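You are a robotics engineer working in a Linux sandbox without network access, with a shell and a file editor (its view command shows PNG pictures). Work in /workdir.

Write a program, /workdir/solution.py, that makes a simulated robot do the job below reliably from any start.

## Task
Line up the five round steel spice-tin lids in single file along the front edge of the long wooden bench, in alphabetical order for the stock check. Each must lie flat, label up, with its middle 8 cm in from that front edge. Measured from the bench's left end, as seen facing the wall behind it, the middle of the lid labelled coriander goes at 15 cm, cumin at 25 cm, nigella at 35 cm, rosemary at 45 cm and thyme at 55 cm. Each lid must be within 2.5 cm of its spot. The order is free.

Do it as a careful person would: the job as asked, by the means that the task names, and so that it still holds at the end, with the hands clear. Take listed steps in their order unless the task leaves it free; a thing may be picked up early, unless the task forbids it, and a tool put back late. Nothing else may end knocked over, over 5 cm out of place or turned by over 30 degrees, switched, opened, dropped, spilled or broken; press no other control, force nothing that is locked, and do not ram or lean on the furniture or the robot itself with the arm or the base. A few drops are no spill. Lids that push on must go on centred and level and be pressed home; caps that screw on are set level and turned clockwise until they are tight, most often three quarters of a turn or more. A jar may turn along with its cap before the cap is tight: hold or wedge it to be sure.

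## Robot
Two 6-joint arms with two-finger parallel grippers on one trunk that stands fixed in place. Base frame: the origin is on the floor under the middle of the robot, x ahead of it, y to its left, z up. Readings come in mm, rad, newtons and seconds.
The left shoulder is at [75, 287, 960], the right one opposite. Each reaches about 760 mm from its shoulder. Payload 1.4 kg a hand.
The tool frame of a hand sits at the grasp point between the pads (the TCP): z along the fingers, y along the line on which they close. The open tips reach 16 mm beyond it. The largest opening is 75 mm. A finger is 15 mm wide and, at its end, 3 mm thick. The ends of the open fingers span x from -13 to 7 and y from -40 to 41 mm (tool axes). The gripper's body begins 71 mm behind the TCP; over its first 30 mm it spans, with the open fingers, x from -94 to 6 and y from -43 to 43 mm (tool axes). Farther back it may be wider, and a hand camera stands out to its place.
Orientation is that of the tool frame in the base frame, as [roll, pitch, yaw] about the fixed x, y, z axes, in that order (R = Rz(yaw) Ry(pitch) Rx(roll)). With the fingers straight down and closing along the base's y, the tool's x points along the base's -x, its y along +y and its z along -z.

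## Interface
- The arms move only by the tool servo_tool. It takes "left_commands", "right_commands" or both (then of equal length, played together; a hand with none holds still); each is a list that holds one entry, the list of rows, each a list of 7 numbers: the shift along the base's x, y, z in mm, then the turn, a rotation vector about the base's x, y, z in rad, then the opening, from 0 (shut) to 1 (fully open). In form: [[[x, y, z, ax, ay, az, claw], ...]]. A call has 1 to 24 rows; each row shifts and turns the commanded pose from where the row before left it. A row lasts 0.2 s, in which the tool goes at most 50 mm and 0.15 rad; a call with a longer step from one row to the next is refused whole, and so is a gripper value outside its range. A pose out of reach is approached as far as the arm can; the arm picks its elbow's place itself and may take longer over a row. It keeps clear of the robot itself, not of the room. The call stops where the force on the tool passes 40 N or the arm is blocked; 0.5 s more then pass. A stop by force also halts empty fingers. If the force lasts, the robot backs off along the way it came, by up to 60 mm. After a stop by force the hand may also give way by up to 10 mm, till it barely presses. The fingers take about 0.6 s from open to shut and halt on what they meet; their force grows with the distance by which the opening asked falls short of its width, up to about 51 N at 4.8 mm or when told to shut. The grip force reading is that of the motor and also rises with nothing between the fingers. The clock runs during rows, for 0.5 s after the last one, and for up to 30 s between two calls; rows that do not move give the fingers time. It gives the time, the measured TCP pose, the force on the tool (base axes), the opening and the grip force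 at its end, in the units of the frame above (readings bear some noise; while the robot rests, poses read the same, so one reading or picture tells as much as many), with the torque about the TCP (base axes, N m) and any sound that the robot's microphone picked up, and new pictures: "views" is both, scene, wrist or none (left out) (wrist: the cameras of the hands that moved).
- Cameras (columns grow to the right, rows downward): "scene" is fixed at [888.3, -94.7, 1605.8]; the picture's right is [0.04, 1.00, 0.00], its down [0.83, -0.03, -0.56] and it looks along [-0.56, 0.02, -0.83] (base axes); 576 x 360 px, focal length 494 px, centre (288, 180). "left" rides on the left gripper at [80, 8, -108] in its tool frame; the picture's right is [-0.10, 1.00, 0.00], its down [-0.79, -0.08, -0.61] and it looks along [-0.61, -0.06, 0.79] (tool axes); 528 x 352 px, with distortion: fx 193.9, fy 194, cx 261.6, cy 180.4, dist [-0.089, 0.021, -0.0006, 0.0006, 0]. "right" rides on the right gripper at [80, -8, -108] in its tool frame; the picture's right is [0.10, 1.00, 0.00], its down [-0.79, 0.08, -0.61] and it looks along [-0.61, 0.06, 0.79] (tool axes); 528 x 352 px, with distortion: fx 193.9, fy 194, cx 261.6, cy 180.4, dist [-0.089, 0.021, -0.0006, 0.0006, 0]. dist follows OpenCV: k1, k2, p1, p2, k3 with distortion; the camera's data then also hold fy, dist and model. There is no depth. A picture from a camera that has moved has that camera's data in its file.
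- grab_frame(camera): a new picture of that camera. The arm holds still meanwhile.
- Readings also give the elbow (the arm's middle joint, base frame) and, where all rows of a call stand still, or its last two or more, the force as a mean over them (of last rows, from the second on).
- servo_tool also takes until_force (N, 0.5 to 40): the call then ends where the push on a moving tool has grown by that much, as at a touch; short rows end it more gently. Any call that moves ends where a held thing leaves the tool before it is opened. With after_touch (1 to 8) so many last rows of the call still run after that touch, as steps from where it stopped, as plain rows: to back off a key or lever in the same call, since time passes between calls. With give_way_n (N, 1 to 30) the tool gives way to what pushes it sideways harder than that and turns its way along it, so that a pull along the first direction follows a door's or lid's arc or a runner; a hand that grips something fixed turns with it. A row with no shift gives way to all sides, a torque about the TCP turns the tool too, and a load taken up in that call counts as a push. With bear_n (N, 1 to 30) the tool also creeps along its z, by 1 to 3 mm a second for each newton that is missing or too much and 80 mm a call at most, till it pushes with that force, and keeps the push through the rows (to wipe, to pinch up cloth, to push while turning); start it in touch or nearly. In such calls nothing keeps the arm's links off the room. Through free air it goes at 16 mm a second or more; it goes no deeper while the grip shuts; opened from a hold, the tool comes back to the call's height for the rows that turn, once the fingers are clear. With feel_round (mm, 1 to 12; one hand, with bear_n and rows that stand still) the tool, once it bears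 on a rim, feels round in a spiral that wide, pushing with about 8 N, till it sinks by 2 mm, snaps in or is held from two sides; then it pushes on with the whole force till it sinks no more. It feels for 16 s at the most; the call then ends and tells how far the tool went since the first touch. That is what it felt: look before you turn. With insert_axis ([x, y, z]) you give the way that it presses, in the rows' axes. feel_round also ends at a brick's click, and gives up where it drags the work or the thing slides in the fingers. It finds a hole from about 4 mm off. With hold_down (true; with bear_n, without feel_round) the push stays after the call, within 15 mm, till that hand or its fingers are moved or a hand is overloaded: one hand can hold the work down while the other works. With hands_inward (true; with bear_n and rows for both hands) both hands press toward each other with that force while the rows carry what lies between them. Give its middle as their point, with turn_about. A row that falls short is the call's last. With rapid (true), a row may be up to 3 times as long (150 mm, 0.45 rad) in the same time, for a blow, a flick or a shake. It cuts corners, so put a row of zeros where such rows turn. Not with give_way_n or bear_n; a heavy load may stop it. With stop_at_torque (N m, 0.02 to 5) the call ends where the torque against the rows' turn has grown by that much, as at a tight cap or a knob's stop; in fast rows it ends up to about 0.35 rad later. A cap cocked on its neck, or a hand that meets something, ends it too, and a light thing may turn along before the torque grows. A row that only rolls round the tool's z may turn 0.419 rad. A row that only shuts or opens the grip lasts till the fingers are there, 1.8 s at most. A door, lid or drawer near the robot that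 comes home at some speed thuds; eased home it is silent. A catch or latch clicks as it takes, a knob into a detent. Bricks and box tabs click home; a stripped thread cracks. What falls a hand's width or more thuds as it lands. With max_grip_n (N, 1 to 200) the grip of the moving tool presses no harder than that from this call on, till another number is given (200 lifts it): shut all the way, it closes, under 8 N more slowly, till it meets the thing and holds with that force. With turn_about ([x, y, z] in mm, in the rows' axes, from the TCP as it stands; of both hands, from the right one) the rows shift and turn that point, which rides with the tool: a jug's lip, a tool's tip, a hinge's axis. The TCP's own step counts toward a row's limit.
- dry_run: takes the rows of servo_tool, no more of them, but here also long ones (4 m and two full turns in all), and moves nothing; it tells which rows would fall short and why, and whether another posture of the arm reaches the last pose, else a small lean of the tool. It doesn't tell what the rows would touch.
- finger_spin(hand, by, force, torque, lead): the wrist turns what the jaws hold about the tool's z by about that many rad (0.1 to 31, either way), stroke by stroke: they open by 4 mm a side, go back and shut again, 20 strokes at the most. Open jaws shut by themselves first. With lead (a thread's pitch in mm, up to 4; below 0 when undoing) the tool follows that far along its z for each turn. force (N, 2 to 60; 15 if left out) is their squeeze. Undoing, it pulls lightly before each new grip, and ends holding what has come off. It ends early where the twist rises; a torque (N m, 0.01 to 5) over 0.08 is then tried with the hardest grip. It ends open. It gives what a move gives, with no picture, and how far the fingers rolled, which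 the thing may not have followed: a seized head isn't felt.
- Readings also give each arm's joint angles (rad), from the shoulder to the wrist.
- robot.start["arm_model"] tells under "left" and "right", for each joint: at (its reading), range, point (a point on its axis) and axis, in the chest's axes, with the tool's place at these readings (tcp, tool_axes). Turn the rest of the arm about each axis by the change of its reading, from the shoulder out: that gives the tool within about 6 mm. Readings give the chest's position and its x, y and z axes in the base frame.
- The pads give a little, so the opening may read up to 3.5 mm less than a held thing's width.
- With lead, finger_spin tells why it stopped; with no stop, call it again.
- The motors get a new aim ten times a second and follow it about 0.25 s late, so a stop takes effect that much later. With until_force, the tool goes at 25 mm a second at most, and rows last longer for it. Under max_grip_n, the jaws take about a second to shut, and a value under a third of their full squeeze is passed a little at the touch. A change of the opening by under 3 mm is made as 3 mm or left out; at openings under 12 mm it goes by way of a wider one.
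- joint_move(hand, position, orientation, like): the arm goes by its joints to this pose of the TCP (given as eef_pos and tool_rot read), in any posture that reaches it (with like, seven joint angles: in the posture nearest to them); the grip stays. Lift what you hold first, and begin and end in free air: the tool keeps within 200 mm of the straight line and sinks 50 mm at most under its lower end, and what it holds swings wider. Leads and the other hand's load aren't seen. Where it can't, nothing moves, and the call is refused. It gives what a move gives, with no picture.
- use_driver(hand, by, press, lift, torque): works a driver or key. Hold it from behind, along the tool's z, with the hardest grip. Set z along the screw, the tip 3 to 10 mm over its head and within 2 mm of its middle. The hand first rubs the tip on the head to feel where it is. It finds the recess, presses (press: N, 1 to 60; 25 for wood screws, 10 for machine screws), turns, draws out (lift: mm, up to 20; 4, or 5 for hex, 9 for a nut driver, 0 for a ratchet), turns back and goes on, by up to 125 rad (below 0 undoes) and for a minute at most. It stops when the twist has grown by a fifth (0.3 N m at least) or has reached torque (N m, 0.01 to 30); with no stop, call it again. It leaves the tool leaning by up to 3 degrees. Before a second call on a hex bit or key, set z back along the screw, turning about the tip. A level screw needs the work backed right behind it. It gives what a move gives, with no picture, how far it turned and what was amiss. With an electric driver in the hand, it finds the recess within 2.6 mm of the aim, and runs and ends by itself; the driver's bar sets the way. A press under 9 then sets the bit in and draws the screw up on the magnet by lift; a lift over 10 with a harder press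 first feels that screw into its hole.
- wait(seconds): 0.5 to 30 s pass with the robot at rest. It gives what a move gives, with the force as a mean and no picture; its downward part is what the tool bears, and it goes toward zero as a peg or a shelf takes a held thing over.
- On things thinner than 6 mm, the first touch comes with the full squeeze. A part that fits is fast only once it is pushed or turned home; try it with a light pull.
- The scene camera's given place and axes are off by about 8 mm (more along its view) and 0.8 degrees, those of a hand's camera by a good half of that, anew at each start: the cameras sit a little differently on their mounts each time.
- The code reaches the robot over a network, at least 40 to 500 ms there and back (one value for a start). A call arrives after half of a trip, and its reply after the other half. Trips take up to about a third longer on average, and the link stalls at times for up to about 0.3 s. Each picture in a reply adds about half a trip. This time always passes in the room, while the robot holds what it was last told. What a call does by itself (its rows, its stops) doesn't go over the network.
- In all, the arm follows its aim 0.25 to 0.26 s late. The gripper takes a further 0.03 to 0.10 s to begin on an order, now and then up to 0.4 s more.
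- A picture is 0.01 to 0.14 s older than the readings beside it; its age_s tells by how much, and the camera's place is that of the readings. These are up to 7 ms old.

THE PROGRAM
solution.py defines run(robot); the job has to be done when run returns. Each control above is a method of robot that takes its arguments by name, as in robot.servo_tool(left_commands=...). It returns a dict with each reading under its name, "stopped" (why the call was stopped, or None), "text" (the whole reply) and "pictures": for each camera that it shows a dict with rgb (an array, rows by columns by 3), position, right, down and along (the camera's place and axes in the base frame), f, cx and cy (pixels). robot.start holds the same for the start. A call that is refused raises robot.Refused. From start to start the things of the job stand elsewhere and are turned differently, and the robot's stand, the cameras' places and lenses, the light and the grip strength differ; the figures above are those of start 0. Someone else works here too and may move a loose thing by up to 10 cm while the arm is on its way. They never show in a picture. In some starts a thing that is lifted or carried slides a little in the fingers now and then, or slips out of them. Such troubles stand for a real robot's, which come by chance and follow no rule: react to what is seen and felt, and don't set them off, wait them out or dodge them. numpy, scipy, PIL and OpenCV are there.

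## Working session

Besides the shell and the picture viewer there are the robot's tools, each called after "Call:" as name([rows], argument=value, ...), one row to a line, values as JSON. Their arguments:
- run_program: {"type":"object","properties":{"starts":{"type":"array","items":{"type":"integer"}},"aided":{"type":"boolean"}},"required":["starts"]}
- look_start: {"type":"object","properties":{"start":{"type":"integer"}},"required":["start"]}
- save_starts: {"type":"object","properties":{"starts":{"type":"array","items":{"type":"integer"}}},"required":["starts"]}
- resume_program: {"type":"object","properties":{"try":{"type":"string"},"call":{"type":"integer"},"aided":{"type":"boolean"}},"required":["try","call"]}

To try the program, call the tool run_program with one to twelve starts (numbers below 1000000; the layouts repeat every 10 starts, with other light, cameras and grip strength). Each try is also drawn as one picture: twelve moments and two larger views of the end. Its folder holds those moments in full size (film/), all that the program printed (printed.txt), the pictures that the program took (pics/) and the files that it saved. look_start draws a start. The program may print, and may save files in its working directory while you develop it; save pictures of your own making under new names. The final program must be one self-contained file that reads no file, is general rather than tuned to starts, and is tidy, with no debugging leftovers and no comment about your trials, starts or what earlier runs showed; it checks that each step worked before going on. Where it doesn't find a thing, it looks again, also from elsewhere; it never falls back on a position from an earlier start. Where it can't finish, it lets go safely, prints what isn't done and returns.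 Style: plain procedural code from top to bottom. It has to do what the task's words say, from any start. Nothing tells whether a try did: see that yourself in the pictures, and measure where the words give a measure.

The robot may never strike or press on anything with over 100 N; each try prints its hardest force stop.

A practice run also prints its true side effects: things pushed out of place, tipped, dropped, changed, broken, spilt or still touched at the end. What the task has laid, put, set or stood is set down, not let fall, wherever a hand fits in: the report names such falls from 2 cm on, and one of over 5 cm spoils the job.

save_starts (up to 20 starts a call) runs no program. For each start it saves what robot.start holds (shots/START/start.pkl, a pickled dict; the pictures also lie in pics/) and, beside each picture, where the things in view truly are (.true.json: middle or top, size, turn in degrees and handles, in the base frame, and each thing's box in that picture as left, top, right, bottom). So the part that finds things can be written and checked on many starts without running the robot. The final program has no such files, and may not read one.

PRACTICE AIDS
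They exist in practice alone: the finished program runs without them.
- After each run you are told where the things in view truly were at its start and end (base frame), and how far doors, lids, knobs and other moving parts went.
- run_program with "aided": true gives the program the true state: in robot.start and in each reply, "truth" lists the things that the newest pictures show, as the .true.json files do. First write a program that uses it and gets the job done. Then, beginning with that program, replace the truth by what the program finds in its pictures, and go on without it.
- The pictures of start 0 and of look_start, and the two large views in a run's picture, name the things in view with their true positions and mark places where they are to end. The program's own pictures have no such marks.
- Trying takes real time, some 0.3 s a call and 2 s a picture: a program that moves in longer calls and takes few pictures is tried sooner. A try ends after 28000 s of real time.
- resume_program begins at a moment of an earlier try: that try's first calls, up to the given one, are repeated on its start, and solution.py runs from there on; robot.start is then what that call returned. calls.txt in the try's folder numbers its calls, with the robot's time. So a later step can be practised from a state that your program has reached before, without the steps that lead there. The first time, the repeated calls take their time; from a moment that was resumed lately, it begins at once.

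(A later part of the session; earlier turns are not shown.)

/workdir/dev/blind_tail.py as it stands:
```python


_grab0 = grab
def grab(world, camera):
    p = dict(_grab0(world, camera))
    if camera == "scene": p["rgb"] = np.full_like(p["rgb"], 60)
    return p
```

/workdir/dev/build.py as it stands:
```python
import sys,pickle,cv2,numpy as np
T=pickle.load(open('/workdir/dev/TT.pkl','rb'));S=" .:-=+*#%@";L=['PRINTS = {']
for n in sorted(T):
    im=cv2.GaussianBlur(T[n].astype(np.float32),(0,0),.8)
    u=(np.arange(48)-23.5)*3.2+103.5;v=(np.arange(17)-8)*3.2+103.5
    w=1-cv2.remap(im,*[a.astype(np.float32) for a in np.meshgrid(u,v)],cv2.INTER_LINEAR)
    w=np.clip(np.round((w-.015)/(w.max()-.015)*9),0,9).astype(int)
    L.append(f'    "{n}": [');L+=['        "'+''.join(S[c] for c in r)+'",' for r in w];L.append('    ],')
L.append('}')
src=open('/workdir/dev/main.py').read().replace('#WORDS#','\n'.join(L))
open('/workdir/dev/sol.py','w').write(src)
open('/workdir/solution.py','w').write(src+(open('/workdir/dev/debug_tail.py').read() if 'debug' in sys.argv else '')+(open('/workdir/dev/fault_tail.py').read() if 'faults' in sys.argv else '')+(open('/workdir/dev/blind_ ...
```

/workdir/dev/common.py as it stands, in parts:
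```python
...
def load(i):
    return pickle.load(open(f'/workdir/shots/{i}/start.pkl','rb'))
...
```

Call:
run_program(starts=[139,140,141,142,143,144,145,147,148,149], aided=true)

```text
start 139: the program ran to its end; ended at 544 s after 227 calls; force stops 1, the hardest at 40 N; side effects: none; picture: runs/026_start139/film.png
truly, at the start (base frame, mm): coriander tin lid middle [530.0, -7.0, 827.0], turned 180.0 degrees; long bench top [480.0, -400.0, 820.0], turned 180.0 degrees; cumin tin lid middle [570.0, 103.0, 827.0], turned 180.0 degrees; nigella tin lid middle [530.0, -177.0, 827.0], turned 180.0 degrees; rosemary tin lid middle [590.0, -92.0, 827.0], turned 180.0 degrees; thyme tin lid middle [540.0, -297.0, 827.0], turned 180.0 degrees
truly, at the end (base frame, mm): coriander tin lid middle [435.0, 282.0, 827.0], turned -128.0 degrees; long bench top [480.0, -400.0, 820.0], turned 180.0 degrees; cumin tin lid middle [432.0, 182.0, 827.0], turned -170.0 degrees; nigella tin lid middle [433.0, 86.0, 827.0], turned -148.0 degrees; rosemary tin lid middle [434.0, -13.0, 827.0], turned -160.0 degrees; thyme tin lid middle [433.0, -113.0, 827.0], turned -153.0 degrees
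Done: all five lids lie at their spots.

start 140: the program ran to its end; ended at 523 s after 211 calls; force stops 0; side effects: none; picture: runs/026_start140/film.png
truly, at the start (base frame, mm): coriander tin lid middle [530.0, -57.0, 827.0], turned 180.0 degrees; long bench top [480.0, -450.0, 820.0], turned 180.0 degrees; cumin tin lid middle [570.0, 53.0, 827.0], turned 180.0 degrees; nigella tin lid middle [530.0, -227.0, 827.0], turned 180.0 degrees; rosemary tin lid middle [590.0, -142.0, 827.0], turned 180.0 degrees; thyme tin lid middle [540.0, -347.0, 827.0], turned 180.0 degrees
truly, at the end (base frame, mm): coriander tin lid middle [431.0, 239.0, 827.0], turned -152.0 degrees; long bench top [480.0, -450.0, 820.0], turned 180.0 degrees; cumin tin lid middle [432.0, 139.0, 827.0], turned -168.0 degrees; nigella tin lid middle [429.0, 41.0, 827.0], turned -146.0 degrees; rosemary tin lid middle [428.0, -60.0, 827.0], turned -179.0 degrees; thyme tin lid middle [434.0, -159.0, 827.0], turned -153.0 degrees
Done: all five lids lie at their spots.

start 141: the program ran to its end; ended at 677 s after 268 calls; force stops 0; side effects: none; picture: runs/026_start141/film.png
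truly, at the start (base frame, mm): coriander tin lid middle [580.0, 79.0, 827.0], turned 180.0 degrees; long bench top [530.0, -450.0, 820.0], turned 180.0 degrees; cumin tin lid middle [620.0, 189.0, 827.0], turned 180.0 degrees; nigella tin lid middle [580.0, -91.0, 827.0], turned 180.0 degrees; rosemary tin lid middle [640.0, -6.0, 827.0], turned 180.0 degrees; thyme tin lid middle [590.0, -211.0, 827.0], turned 180.0 degrees
truly, at the end (base frame, mm): coriander tin lid middle [481.0, 232.0, 827.0], turned -173.0 degrees; long bench top [530.0, -450.0, 820.0], turned 180.0 degrees; cumin tin lid middle [482.0, 132.0, 827.0], turned 170.0 degrees; nigella tin lid middle [483.0, 31.0, 827.0], turned -165.0 degrees; rosemary tin lid middle [481.0, -67.0, 827.0], turned -177.0 degrees; thyme tin lid middle [477.0, -169.0, 827.0], turned 163.0 degrees
Done: all five lids lie at their spots.

start 142: the program ran to its end; ended at 564 s after 220 calls; force stops 0; side effects: none; picture: runs/026_start142/film.png
truly, at the start (base frame, mm): coriander tin lid middle [580.0, 155.0, 827.0], turned 180.0 degrees; long bench top [530.0, -450.0, 820.0], turned 180.0 degrees; cumin tin lid middle [620.0, 265.0, 827.0], turned 180.0 degrees; nigella tin lid middle [580.0, -15.0, 827.0], turned 180.0 degrees; rosemary tin lid middle [640.0, 70.0, 827.0], turned 180.0 degrees; thyme tin lid middle [590.0, -135.0, 827.0], turned 180.0 degrees
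truly, at the end (base frame, mm): coriander tin lid middle [481.0, 226.0, 827.0], turned -175.0 degrees; long bench top [530.0, -450.0, 820.0], turned 180.0 degrees; cumin tin lid middle [482.0, 129.0, 827.0], turned 162.0 degrees; nigella tin lid middle [481.0, 27.0, 827.0], turned 176.0 degrees; rosemary tin lid middle [481.0, -72.0, 827.0], turned 149.0 degrees; thyme tin lid middle [483.0, -173.0, 827.0], turned 179.0 degrees
Done: all five lids lie at their spots.

start 143: the program ran to its end; ended at 514 s after 224 calls; force stops 0; side effects: none; picture: runs/026_start143/film.png
truly, at the start (base frame, mm): coriander tin lid middle [530.0, 193.0, 827.0], turned 180.0 degrees; long bench top [480.0, -400.0, 820.0], turned 180.0 degrees; cumin tin lid middle [570.0, 303.0, 827.0], turned 180.0 degrees; nigella tin lid middle [530.0, 23.0, 827.0], turned 180.0 degrees; rosemary tin lid middle [590.0, 108.0, 827.0], turned 180.0 degrees; thyme tin lid middle [540.0, -97.0, 827.0], turned 180.0 degrees
truly, at the end (base frame, mm): coriander tin lid middle [430.0, 282.0, 827.0], turned -170.0 degrees; long bench top [480.0, -400.0, 820.0], turned 180.0 degrees; cumin tin lid middle [429.0, 181.0, 827.0], turned 162.0 degrees; nigella tin lid middle [432.0, 79.0, 827.0], turned 162.0 degrees; rosemary tin lid middle [429.0, -23.0, 827.0], turned 159.0 degrees; thyme tin lid middle [430.0, -124.0, 827.0], turned 171.0 degrees
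Done: all five lids lie at their spots.

start 144: the program ran to its end; ended at 535 s after 211 calls; force stops 0; side effects: none; picture: runs/026_start144/film.png
truly, at the start (base frame, mm): coriander tin lid middle [530.0, -15.0, 827.0], turned 180.0 degrees; long bench top [480.0, -450.0, 820.0], turned 180.0 degrees; cumin tin lid middle [570.0, 95.0, 827.0], turned 180.0 degrees; nigella tin lid middle [530.0, -185.0, 827.0], turned 180.0 degrees; rosemary tin lid middle [590.0, -100.0, 827.0], turned 180.0 degrees; thyme tin lid middle [540.0, -305.0, 827.0], turned 180.0 degrees
truly, at the end (base frame, mm): coriander tin lid middle [429.0, 230.0, 827.0], turned -161.0 degrees; long bench top [480.0, -450.0, 820.0], turned 180.0 degrees; cumin tin lid middle [427.0, 131.0, 827.0], turned 176.0 degrees; nigella tin lid middle [432.0, 33.0, 827.0], turned -158.0 degrees; rosemary tin lid middle [431.0, -69.0, 827.0], turned -171.0 degrees; thyme tin lid middle [431.0, -170.0, 827.0], turned -160.0 degrees
Done: all five lids lie at their spots.

start 145: the program ran to its end; ended at 499 s after 184 calls; force stops 0; side effects: none; picture: runs/026_start145/film.png
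truly, at the start (base frame, mm): coriander tin lid middle [530.0, 237.0, 827.0], turned 180.0 degrees; long bench top [480.0, -400.0, 820.0], turned 180.0 degrees; cumin tin lid middle [570.0, 347.0, 827.0], turned 180.0 degrees; nigella tin lid middle [530.0, 67.0, 827.0], turned 180.0 degrees; rosemary tin lid middle [590.0, 152.0, 827.0], turned 180.0 degrees; thyme tin lid middle [540.0, -53.0, 827.0], turned 180.0 degrees
truly, at the end (base frame, mm): coriander tin lid middle [429.0, 278.0, 827.0], turned -175.0 degrees; long bench top [480.0, -400.0, 820.0], turned 180.0 degrees; cumin tin lid middle [430.0, 177.0, 827.0], turned 156.0 degrees; nigella tin lid middle [432.0, 78.0, 827.0], turned 159.0 degrees; rosemary tin lid middle [430.0, -21.0, 827.0], turned 154.0 degrees; thyme tin lid middle [430.0, -121.0, 827.0], turned 179.0 degrees
Done: all five lids lie at their spots.

start 147: the program ran to its end; ended at 660 s after 282 calls; force stops 0; side effects: none; picture: runs/026_start147/film.png
truly, at the start (base frame, mm): coriander tin lid middle [530.0, 270.0, 827.0], turned 180.0 degrees; long bench top [480.0, -400.0, 820.0], turned 180.0 degrees; cumin tin lid middle [570.0, 380.0, 827.0], turned 180.0 degrees; nigella tin lid middle [530.0, 100.0, 827.0], turned 180.0 degrees; rosemary tin lid middle [590.0, 185.0, 827.0], turned 180.0 degrees; thyme tin lid middle [540.0, -20.0, 827.0], turned 180.0 degrees
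truly, at the end (base frame, mm): coriander tin lid middle [430.0, 278.0, 827.0], turned 161.0 degrees; long bench top [480.0, -400.0, 820.0], turned 180.0 degrees; cumin tin lid middle [427.0, 182.0, 827.0], turned 178.0 degrees; nigella tin lid middle [430.0, 83.0, 827.0], turned 95.0 degrees; rosemary tin lid middle [429.0, -18.0, 827.0], turned 154.0 degrees; thyme tin lid middle [425.0, -120.0, 827.0], turned 176.0 degrees
Done: all five lids lie at their spots.

start 148: the program ran to its end; ended at 643 s after 271 calls; force stops 0; side effects: none; picture: runs/026_start148/film.png
truly, at the start (base frame, mm): coriander tin lid middle [530.0, -125.0, 827.0], turned 180.0 degrees; long bench top [480.0, -500.0, 820.0], turned 180.0 degrees; cumin tin lid middle [570.0, -15.0, 827.0], turned 180.0 degrees; nigella tin lid middle [530.0, -295.0, 827.0], turned 180.0 degrees; rosemary tin lid middle [590.0, -210.0, 827.0], turned 180.0 degrees; thyme tin lid middle [540.0, -415.0, 827.0], turned 180.0 degrees
truly, at the end (base frame, mm): coriander tin lid middle [429.0, 184.0, 827.0], turned 177.0 degrees; long bench top [480.0, -500.0, 820.0], turned 180.0 degrees; cumin tin lid middle [431.0, 80.0, 827.0], turned -166.0 degrees; nigella tin lid middle [434.0, -16.0, 827.0], turned -143.0 degrees; rosemary tin lid middle [433.0, -118.0, 827.0], turned -164.0 degrees; thyme tin lid middle [432.0, -218.0, 827.0], turned -153.0 degrees
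Done: all five lids lie at their spots.

start 149: the program ran to its end; ended at 575 s after 221 calls; force stops 0; side effects: none; picture: runs/026_start149/film.png
truly, at the start (base frame, mm): coriander tin lid middle [530.0, -7.0, 827.0], turned 180.0 degrees; long bench top [480.0, -400.0, 820.0], turned 180.0 degrees; cumin tin lid middle [570.0, 103.0, 827.0], turned 180.0 degrees; nigella tin lid middle [530.0, -177.0, 827.0], turned 180.0 degrees; rosemary tin lid middle [590.0, -92.0, 827.0], turned 180.0 degrees; thyme tin lid middle [540.0, -297.0, 827.0], turned 180.0 degrees
truly, at the end (base frame, mm): coriander tin lid middle [435.0, 274.0, 827.0], turned -148.0 degrees; long bench top [480.0, -400.0, 820.0], turned 180.0 degrees; cumin tin lid middle [431.0, 180.0, 827.0], turned 163.0 degrees; nigella tin lid middle [434.0, 81.0, 827.0], turned 162.0 degrees; rosemary tin lid middle [430.0, -23.0, 827.0], turned -179.0 degrees; thyme tin lid middle [431.0, -121.0, 827.0], turned -101.0 degrees
Done: all five lids lie at their spots.
```

```bash
cd /workdir; for d in runs/026_*; do echo -n "$(basename $d | cut -c10-): shoves $(grep -c 'FAULT shove.*True' $d/debug.txt) drops $(grep -c 'FAULT drop' $d/debug.txt) alarms $(grep -c 'have_shifted True' $d/debug.txt) | "; done; echo; grep -B9 -A2 "force on the tool" runs/026_start139/debug.txt | sed 's/tipcam[^]]*]//' | cut -c1-190
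```

```text
139: shoves 2 drops 2 alarms 1 | 140: shoves 2 drops 2 alarms 0 | 141: shoves 4 drops 2 alarms 1 | 142: shoves 2 drops 2 alarms 1 | 143: shoves 2 drops 2 alarms 2 | 144: shoves 2 drops 2 alarms 1 | 145: shoves 2 drops 1 alarms 0 | 147: shoves 4 drops 2 alarms 0 | 148: shoves 4 drops 2 alarms 1 | 149: shoves 2 drops 2 alarms 2 | 
382.3    move l 1 [432.5  20.2   5. ] err [4.2 0.4 3.7] F [-0.6, -0.2, 1.4] w 75.0 
383.5    move l 1 [432.5  20.2   5. ] err [ 1.1  0.3 -1.4] F [-0.6, -0.3, 1.4] w 75.0 
385.1    fingers 0.0 67.2 23.3 tip [433.3  19.4   3.3] 
386.4    move l 1 [433.3  19.4  19. ] err [ -5.5  -0.1 -13.6] F [0.3, -0.6, -2.5] w 67.2 
387.6    move l 1 [433.3  19.4  19. ] err [-2.2  0.2 -1.4] F [0.9, 0.6, -2.0] w 67.2 
392.6    move l 3 [428.6 284.9  19. ] err [ 1.3 -3.6  6. ] F [3.5, 0.0, 0.6] w 67.2 
393.7    move l 1 [428.6 284.9  19. ] err [1.1 0.4 5.4] F [-1.5, -0.1, 0.6] w 67.2 
395.8    move l 1 [428.6 284.9   1.8] err [10.7  0.5 13. ] F [-2.9, -0.7, 7.8] w 66.0 
397.2    move l 1 [428.6 284.9   1.8] err [10.6  0.4 11.9] F [-6.7, -0.9, 14.4] w 66.0 
398.1    fingers 1.0 75.0 0.1 tip [441.8 283.1  16.4] stopped in row 1 (left hand): the force on the tool passed its limit at 40 N (the readings are from after the stop); the commanded pose 
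398.1 CARRY coriander True
402.1    move l 6 [234.2 479.2 150. ] err [1.1 1.7 0.3] F [0.4, -0.5, 0.5] w 75.0 
```

```bash
cd /workdir; grep "PLAN.*coriander" runs/026_start139/debug.txt runs/023_start108/debug.txt | cut -c1-220; grep -n "39[2-9]\.\|40[0-2]\." runs/026_start139/calls.txt | cut -c1-260 | head -8; ls runs/026_start139/film | tr '\n' ' '; python3 - <<'E'
import glob,re,numpy as np
rows=[]
for f in sorted(glob.glob('runs/0[12]*/debug.txt')):
    L=open(f).read().splitlines();plan=None
    for i,l in enumerate(L):
        if ' PLAN (' in l: plan=l
        if 'fingers 1.0' in l and ' move ' in L[i-1] and re.search(r'w 6[5-9]',L[i-1]):
            m=re.search(r'move (\w) \d+ \[(.*?)\] err \[(.*?)\] F \[(.*?)\]',L[i-1]);p=np.array(m[2].split(),float);e=np.array(m[3].split(),float);F=np.array(m[4].split(','),float)
            t=re.search(r'array\(\[(.*?)\]\)',plan)[1] if plan else ''
            rows.append(e[2])
            if e[2]>6.5: print(f.split('/')[1],m[1],p,e,F,t.replace(' ',''))
print(len(rows),np.percentile(rows,[5,50,90,99]))
E
```

```text
runs/026_start139/debug.txt:197.2 PLAN ('coriander', 'left', 7, array([ 32. , -41.7,  -2.3]), array([448.6,  34.8, 429.5, 284.8]), 19.0)
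runs/026_start139/debug.txt:360.4 PLAN ('coriander', 'left', 36, array([ 32. , -36.9,  -2.3]), array([508.9, 134.6, 529.3, 234.5, 429.5, 284.8]), 19.0)
runs/026_start139/debug.txt:402.1 PLAN ('coriander', 'left', 5, array([32. , -1.9, -2.3]), array([429.5, 284.8]), 19.0)
runs/023_start108/debug.txt:227.5 PLAN ('coriander', 'left', 21, array([ 36.6, -42.2, -16.3]), array([531.6, 116.8, 491.4, 166.6, 431.2, 191.3]), 19.0)
runs/023_start108/debug.txt:277.1 PLAN ('coriander', 'left', 5, array([ 32. , -16.2, -16.3]), array([431.2, 191.3]), 19.0)
158:158 392.6 s servo_tool
159:159 393.7 s servo_tool
160:160 395.8 s servo_tool
161:161 397.2 s servo_tool
162:162 398.1 s servo_tool
163:163 402.1 s servo_tool
164:164 402.2 s grab_frame
00_0s.png 01_57s.png 02_92s.png 03_132s.png 04_182s.png 05_211s.png 06_281s.png 07_325s.png 08_402s.png 09_487s.png 10_515s.png 11_544s.png 010_start104 r [ 429.2 -168.6    2.7] [3.4 1.3 7.3] [ 0.4 -0.5  3.1] 32.,19.6,19.6
011_start112 l [479.2 230.5   3.3] [ 4.6 -0.6  8.2] [ 0.2 -0.4  3. ] 32.,-15.4,-9.4
013_start108 r [371.2  44.4   5. ] [6.4 2.1 8.3] [-4.1 -6.8 18.4] 32.,-0.1,47.9
013_start108 r [ 338.7 -154.5    4.2] [3.2 0.6 7.5] [-3.6 -1.9  8.8] 32.,-14.9,27.6
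013_start108 r [384.5 140.4   3.6] [3.3 0.6 8.8] [-2.2 -4.   7.3] 32.,30.1,53.6
013_start108 r [352.3 -57.5   1.2] [ 6.7 -0.3  7. ] [-9.4 -7.4 21.5] 32.,7.5,39.7
014_start36 r [ 235.9 -372.7    3.6] [23.9 20.4 24.7] [2.9 1.  0.1] 32.,6.8,-22.4
014_start36 r [ 234.8 -273.6    1.8] [33.7 14.  28.4] [1.7 1.5 0.4] 38.9,24.7,8.6
022_start36 r [483.6  32.7   2.7] [ 2.7 -0.6  7.3] [0.9 0.  3. ] 32.,19.3,38.1
023_start108 l [426.6 192.6   4.7] [20.   0.4 14.2] [-0.1 -0.4  1.8] 36.6,-42.2,-16.3
024_start131 l [630.9   3.6   4.1] [0.7 0.6 7.5] [ 0.4  0.6 -0.4] 32.,-20.4,-9.4
024_start139 l [428.3  77.7   6.5] [ 7.4 -0.7  8.7] [-8.   2.5 14.3] 32.,-34.9,-31.1
026_start139 l [428.6 284.9   1.8] [10.6  0.4 11.9] [-6.7 -0.9 14.4] 32.,-36.9,-2.3
026_start140 l [430.8 242.7   0.6] [2.3 0.3 7.1] [-1.7 -0.1  7. ] 32.,-36.9,-8.8
026_start141 l [480.6  30.7   5. ] [3.1 0.2 7.8] [ 1.7 -0.5  1.1] 32.,-18.4,-32.6
575 [-0.1    1.5    3.6    8.404]
```

```bash
cd /workdir; cat > solution.py <<'E'
def run(robot):
    print(robot.start["text"][:900])
    robot.grab_frame(camera="scene"); robot.grab_frame(camera="left")
    print(robot.wait(seconds=0.5)["text"][:500])
E
sed -n 157,163p runs/026_start139/calls.txt
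```

```text
157 387.6 s servo_tool
158 392.6 s servo_tool
159 393.7 s servo_tool
160 395.8 s servo_tool
161 397.2 s servo_tool
162 398.1 s servo_tool
163 402.1 s servo_tool
```

Call:
resume_program(try="026_start139", call=161, aided=true)

```text
start 139: the program ran to its end; ended at 399 s after 3 calls; force stops 0; side effects: coriander tin/cap is still touched; picture: runs/027_start139/film.png
truly, at the start (base frame, mm): coriander tin lid middle [530.0, -7.0, 827.0], turned 180.0 degrees; long bench top [480.0, -400.0, 820.0], turned 180.0 degrees; cumin tin lid middle [570.0, 103.0, 827.0], turned 180.0 degrees; nigella tin lid middle [530.0, -177.0, 827.0], turned 180.0 degrees; rosemary tin lid middle [590.0, -92.0, 827.0], turned 180.0 degrees; thyme tin lid middle [540.0, -297.0, 827.0], turned 180.0 degrees
truly, at the end (base frame, mm): coriander tin lid middle [443.0, 285.0, 827.0], turned -131.0 degrees; long bench top [480.0, -400.0, 820.0], turned 180.0 degrees; cumin tin lid middle [432.0, 182.0, 827.0], turned -170.0 degrees; nigella tin lid middle [530.0, -177.0, 827.0], turned 180.0 degrees; rosemary tin lid middle [590.0, -92.0, 827.0], turned 180.0 degrees; thyme tin lid middle [433.0, -113.0, 827.0], turned -153.0 degrees; white dough box lid middle [620.0, 107.0, 609.0], turned -90.0 degrees
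time: 397.2
left_eef_pos: [443.6, 285.9, 838.1]
left_tool_rot: [3.1, 0.64, 3.048]
left_force: [-7.2, -0.7, 14.6]
left_wrist_torque: [0.03, 0.13, 0.03]
left_gripper_width: 66.0
left_grasp_force: 21.5
left_joint angles: [0.047, 0.23, 0.0, 2.269, 0.0, 1.583, -0.038]
left_elbow: [140.2, 295.9, 1216.9]
right_eef_pos: [242.0, -486.5, 971.8]
right_tool_rot: [-3.121, -0.026, 2.389]
right_force: [-1.9, 1.4, -0.1]
right_wrist_torque: [-0.04, 0.01, 0.01]
right_gripper_width: 75.0
right_grasp_force: 0.1
right_joint angles: [-0.78, 0.147, 0.0, 1.707, 1.314, 1.592, -0.028]
right_elbow: [102.0, -340.9, 1220.9]
left joints allow a turn about the tool's z of: [2.094, -2.094]
chest position: [-0.3, -0.2, 959.8]
chest axes: [[1.0, 0.0, 0.0004], [0.0, 1.0, 0.0001], [-0.0004, -0.0001, 1.0]]
time: 398.7
left_eef_pos: [443.6, 285.9, 838.1]
left_tool_rot: [3.1, 0.642, 3.048]
left_force: [-6.7, 0.1, 14.9]
left_mean force: [-7.04, -0.3, 14.29]
left_wrist_torque: [0.09, 0.15, 0.03]
left_gripper_width: 66.0
left_grasp_force: 21.1
left_joint angles: [0.047, 0.23, 0.0, 2.269, 0.0, 1.583, -0.038]
left_elbow: [140.2, 295.9, 1216.9]
right_eef_pos: [242.0, -486.5, 971.8]
right_tool_rot: [-3.121, -0.026, 2.389]
right_force: [-1.6, 1.8, -0.5]
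right_mean force: [-1.36, 1.14, -0.61]
right_wrist_tor
```

```bash
cd /workdir; python3 dev/build.py; ls runs/027_start139/pics; python3 - <<'E'
import cv2,glob,numpy as np,pickle,json
d='runs/027_start139/pics/'
s=sorted(glob.glob(d+'*scene.png'))[-1];l=sorted(glob.glob(d+'*left.png'))[-1]
a=cv2.imread(s);b=cv2.imread(l)
g=lambda i:(255*(i/255.)**0.6).astype(np.uint8)
a=cv2.resize(g(a[0:300,300:576]),None,fx=2.4,fy=2.4,interpolation=cv2.INTER_CUBIC);b=cv2.resize(g(b),None,fx=720/352,fy=720/352)[:,200:900]
cv2.imwrite('dev/t.png',np.hstack([a,b]))
st=pickle.load(open('shots/0/start.pkl','rb'));m=st['arm_model']['left']
print({k:np.round(np.array(v,float),2).tolist() for k,v in m.items() if k in ('range','point','axis')})
E
```

```text
194_scene.json
194_scene.png
195_left.json
195_left.png
{'range': [[-2.58, 3.02], [-1.54, 2.06], [0.0, 0.0], [0.03, 3.05], [-1.54, 1.54], [0.03, 3.11], [-2.06, 2.06]], 'point': [[60.0, 300.0, -40.9], [74.9, 286.6, 0.0], [74.9, 286.6, 0.0], [116.5, 249.4, 258.0], [304.1, 81.3, 270.8], [333.7, 54.9, 196.9], [304.4, 81.3, 161.5]], 'axis': [[0.0, 0.0, -1.0], [0.67, 0.74, 0.0], [0.0, 0.0, 0.0], [0.67, 0.74, 0.0], [0.67, 0.74, 0.0], [0.74, -0.67, 0.0], [-0.0, -0.0, 1.0]]}
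```

View /workdir/dev/t.png

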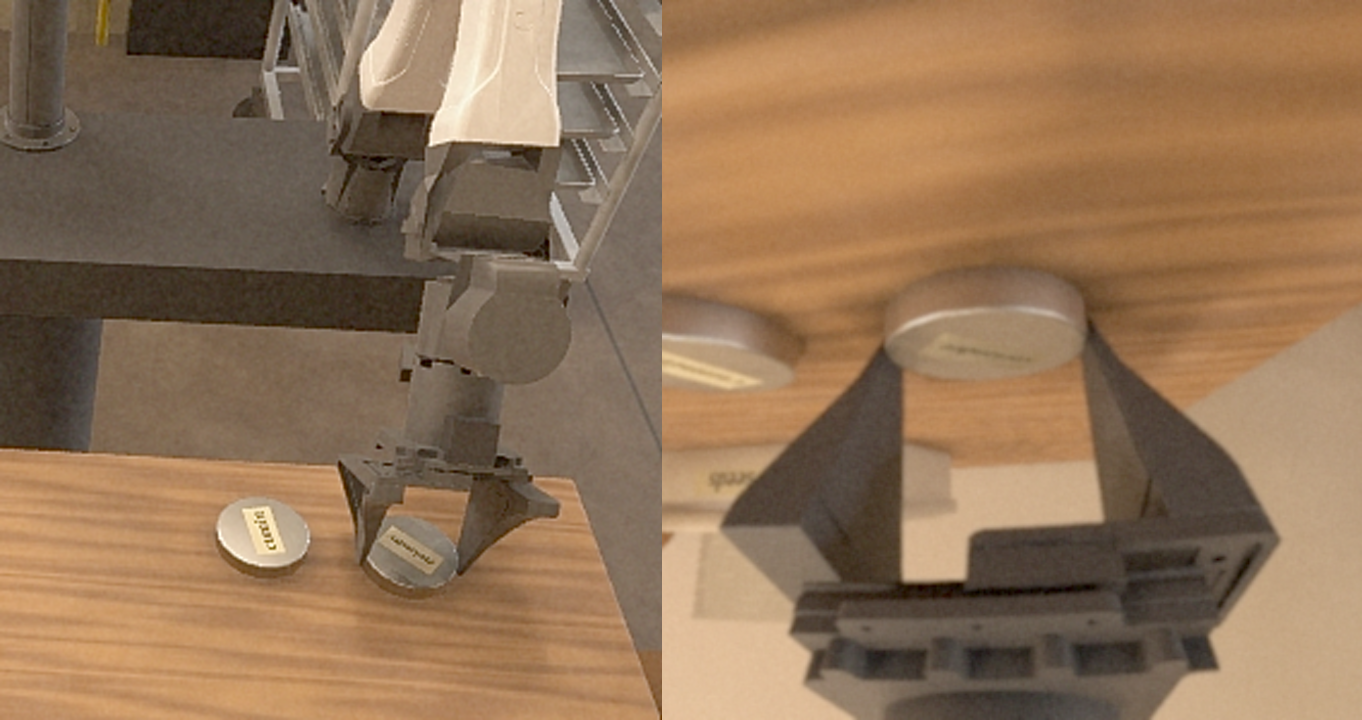

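```bash
cd /workdir; python3 - <<'E'
import glob,re,numpy as np
rows=[]
for f in sorted(glob.glob('runs/0[012]*/debug.txt')):
    if '013_' in f or '014_start36' in f: continue
    L=open(f).read().splitlines()
    for i,l in enumerate(L):
        if 'fingers 1.0' in l:
            k=i-1;seq=[]
            while ' move ' in L[k] and re.search(r'w 6[3-9]',L[k]):
                m=re.search(r'move (\w) \d+ \[(.*?)\] err \[(.*?)\] F \[(.*?)\]',L[k]);p=np.array(m[2].split(),float)
                if p[2]>12: break
                seq.insert(0,(float(m[3].split()[2]),float(m[4].split(',')[2])));k-=1
            if seq: rows.append((f.split('/')[1],seq))
free=[a[1] for _,s in rows for a,b in zip(s,s[1:]) if a[0]>6 and a[0]-b[0]>4]
print(len(rows),'force while still free to sink',len(free),np.percentile(free,[5,50,90,99,100]))
print('force at release',np.percentile([s[-1][1] for _,s in rows],[5,50,90,99,100]))
for n,s in rows:
    if max(a[1] for a in s)>6.5: print(n,s)
E
```

```text
714 force while still free to sink 383 [ 0.6    1.6    2.38   3.118 18.7  ]
force at release [ 0.7  2.6  4.3  7.  20.7]
006_start3 [(4.5, 1.6), (2.7, 4.1), (2.6, 7.0)]
006_start3 [(7.7, 1.9), (2.6, 3.6), (2.4, 6.6)]
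006_start8 [(8.0, 4.5), (7.3, 7.0)]
008_start14 [(5.8, 2.1), (3.3, 4.4), (3.0, 6.8)]
008_start19 [(7.3, 8.4), (6.6, 8.6)]
008_start5 [(7.0, 2.3), (5.4, 5.0), (4.3, 6.6), (4.1, 6.8)]
008_start8 [(8.4, 2.8), (5.3, 5.4), (5.0, 6.9)]
009_start29 [(11.5, 6.0), (10.6, 12.1), (9.5, 18.7), (5.2, 20.7)]
010_start106 [(16.8, 7.9), (13.1, 8.5), (-4.9, 8.3)]
010_start109 [(7.0, 2.4), (6.4, 6.8)]
023_start108 [(15.1, 4.8), (14.0, 11.6), (13.0, 15.8), (11.9, 21.7), (14.2, 1.8)]
024_start139 [(13.6, 4.2), (12.5, 8.5), (11.1, 10.7), (8.7, 14.3)]
026_start139 [(13.0, 7.8), (11.9, 14.4)]
026_start140 [(7.1, 7.0)]
026_start143 [(11.6, 2.3), (11.1, 6.0), (10.1, 8.6), (9.4, 10.2)]
```

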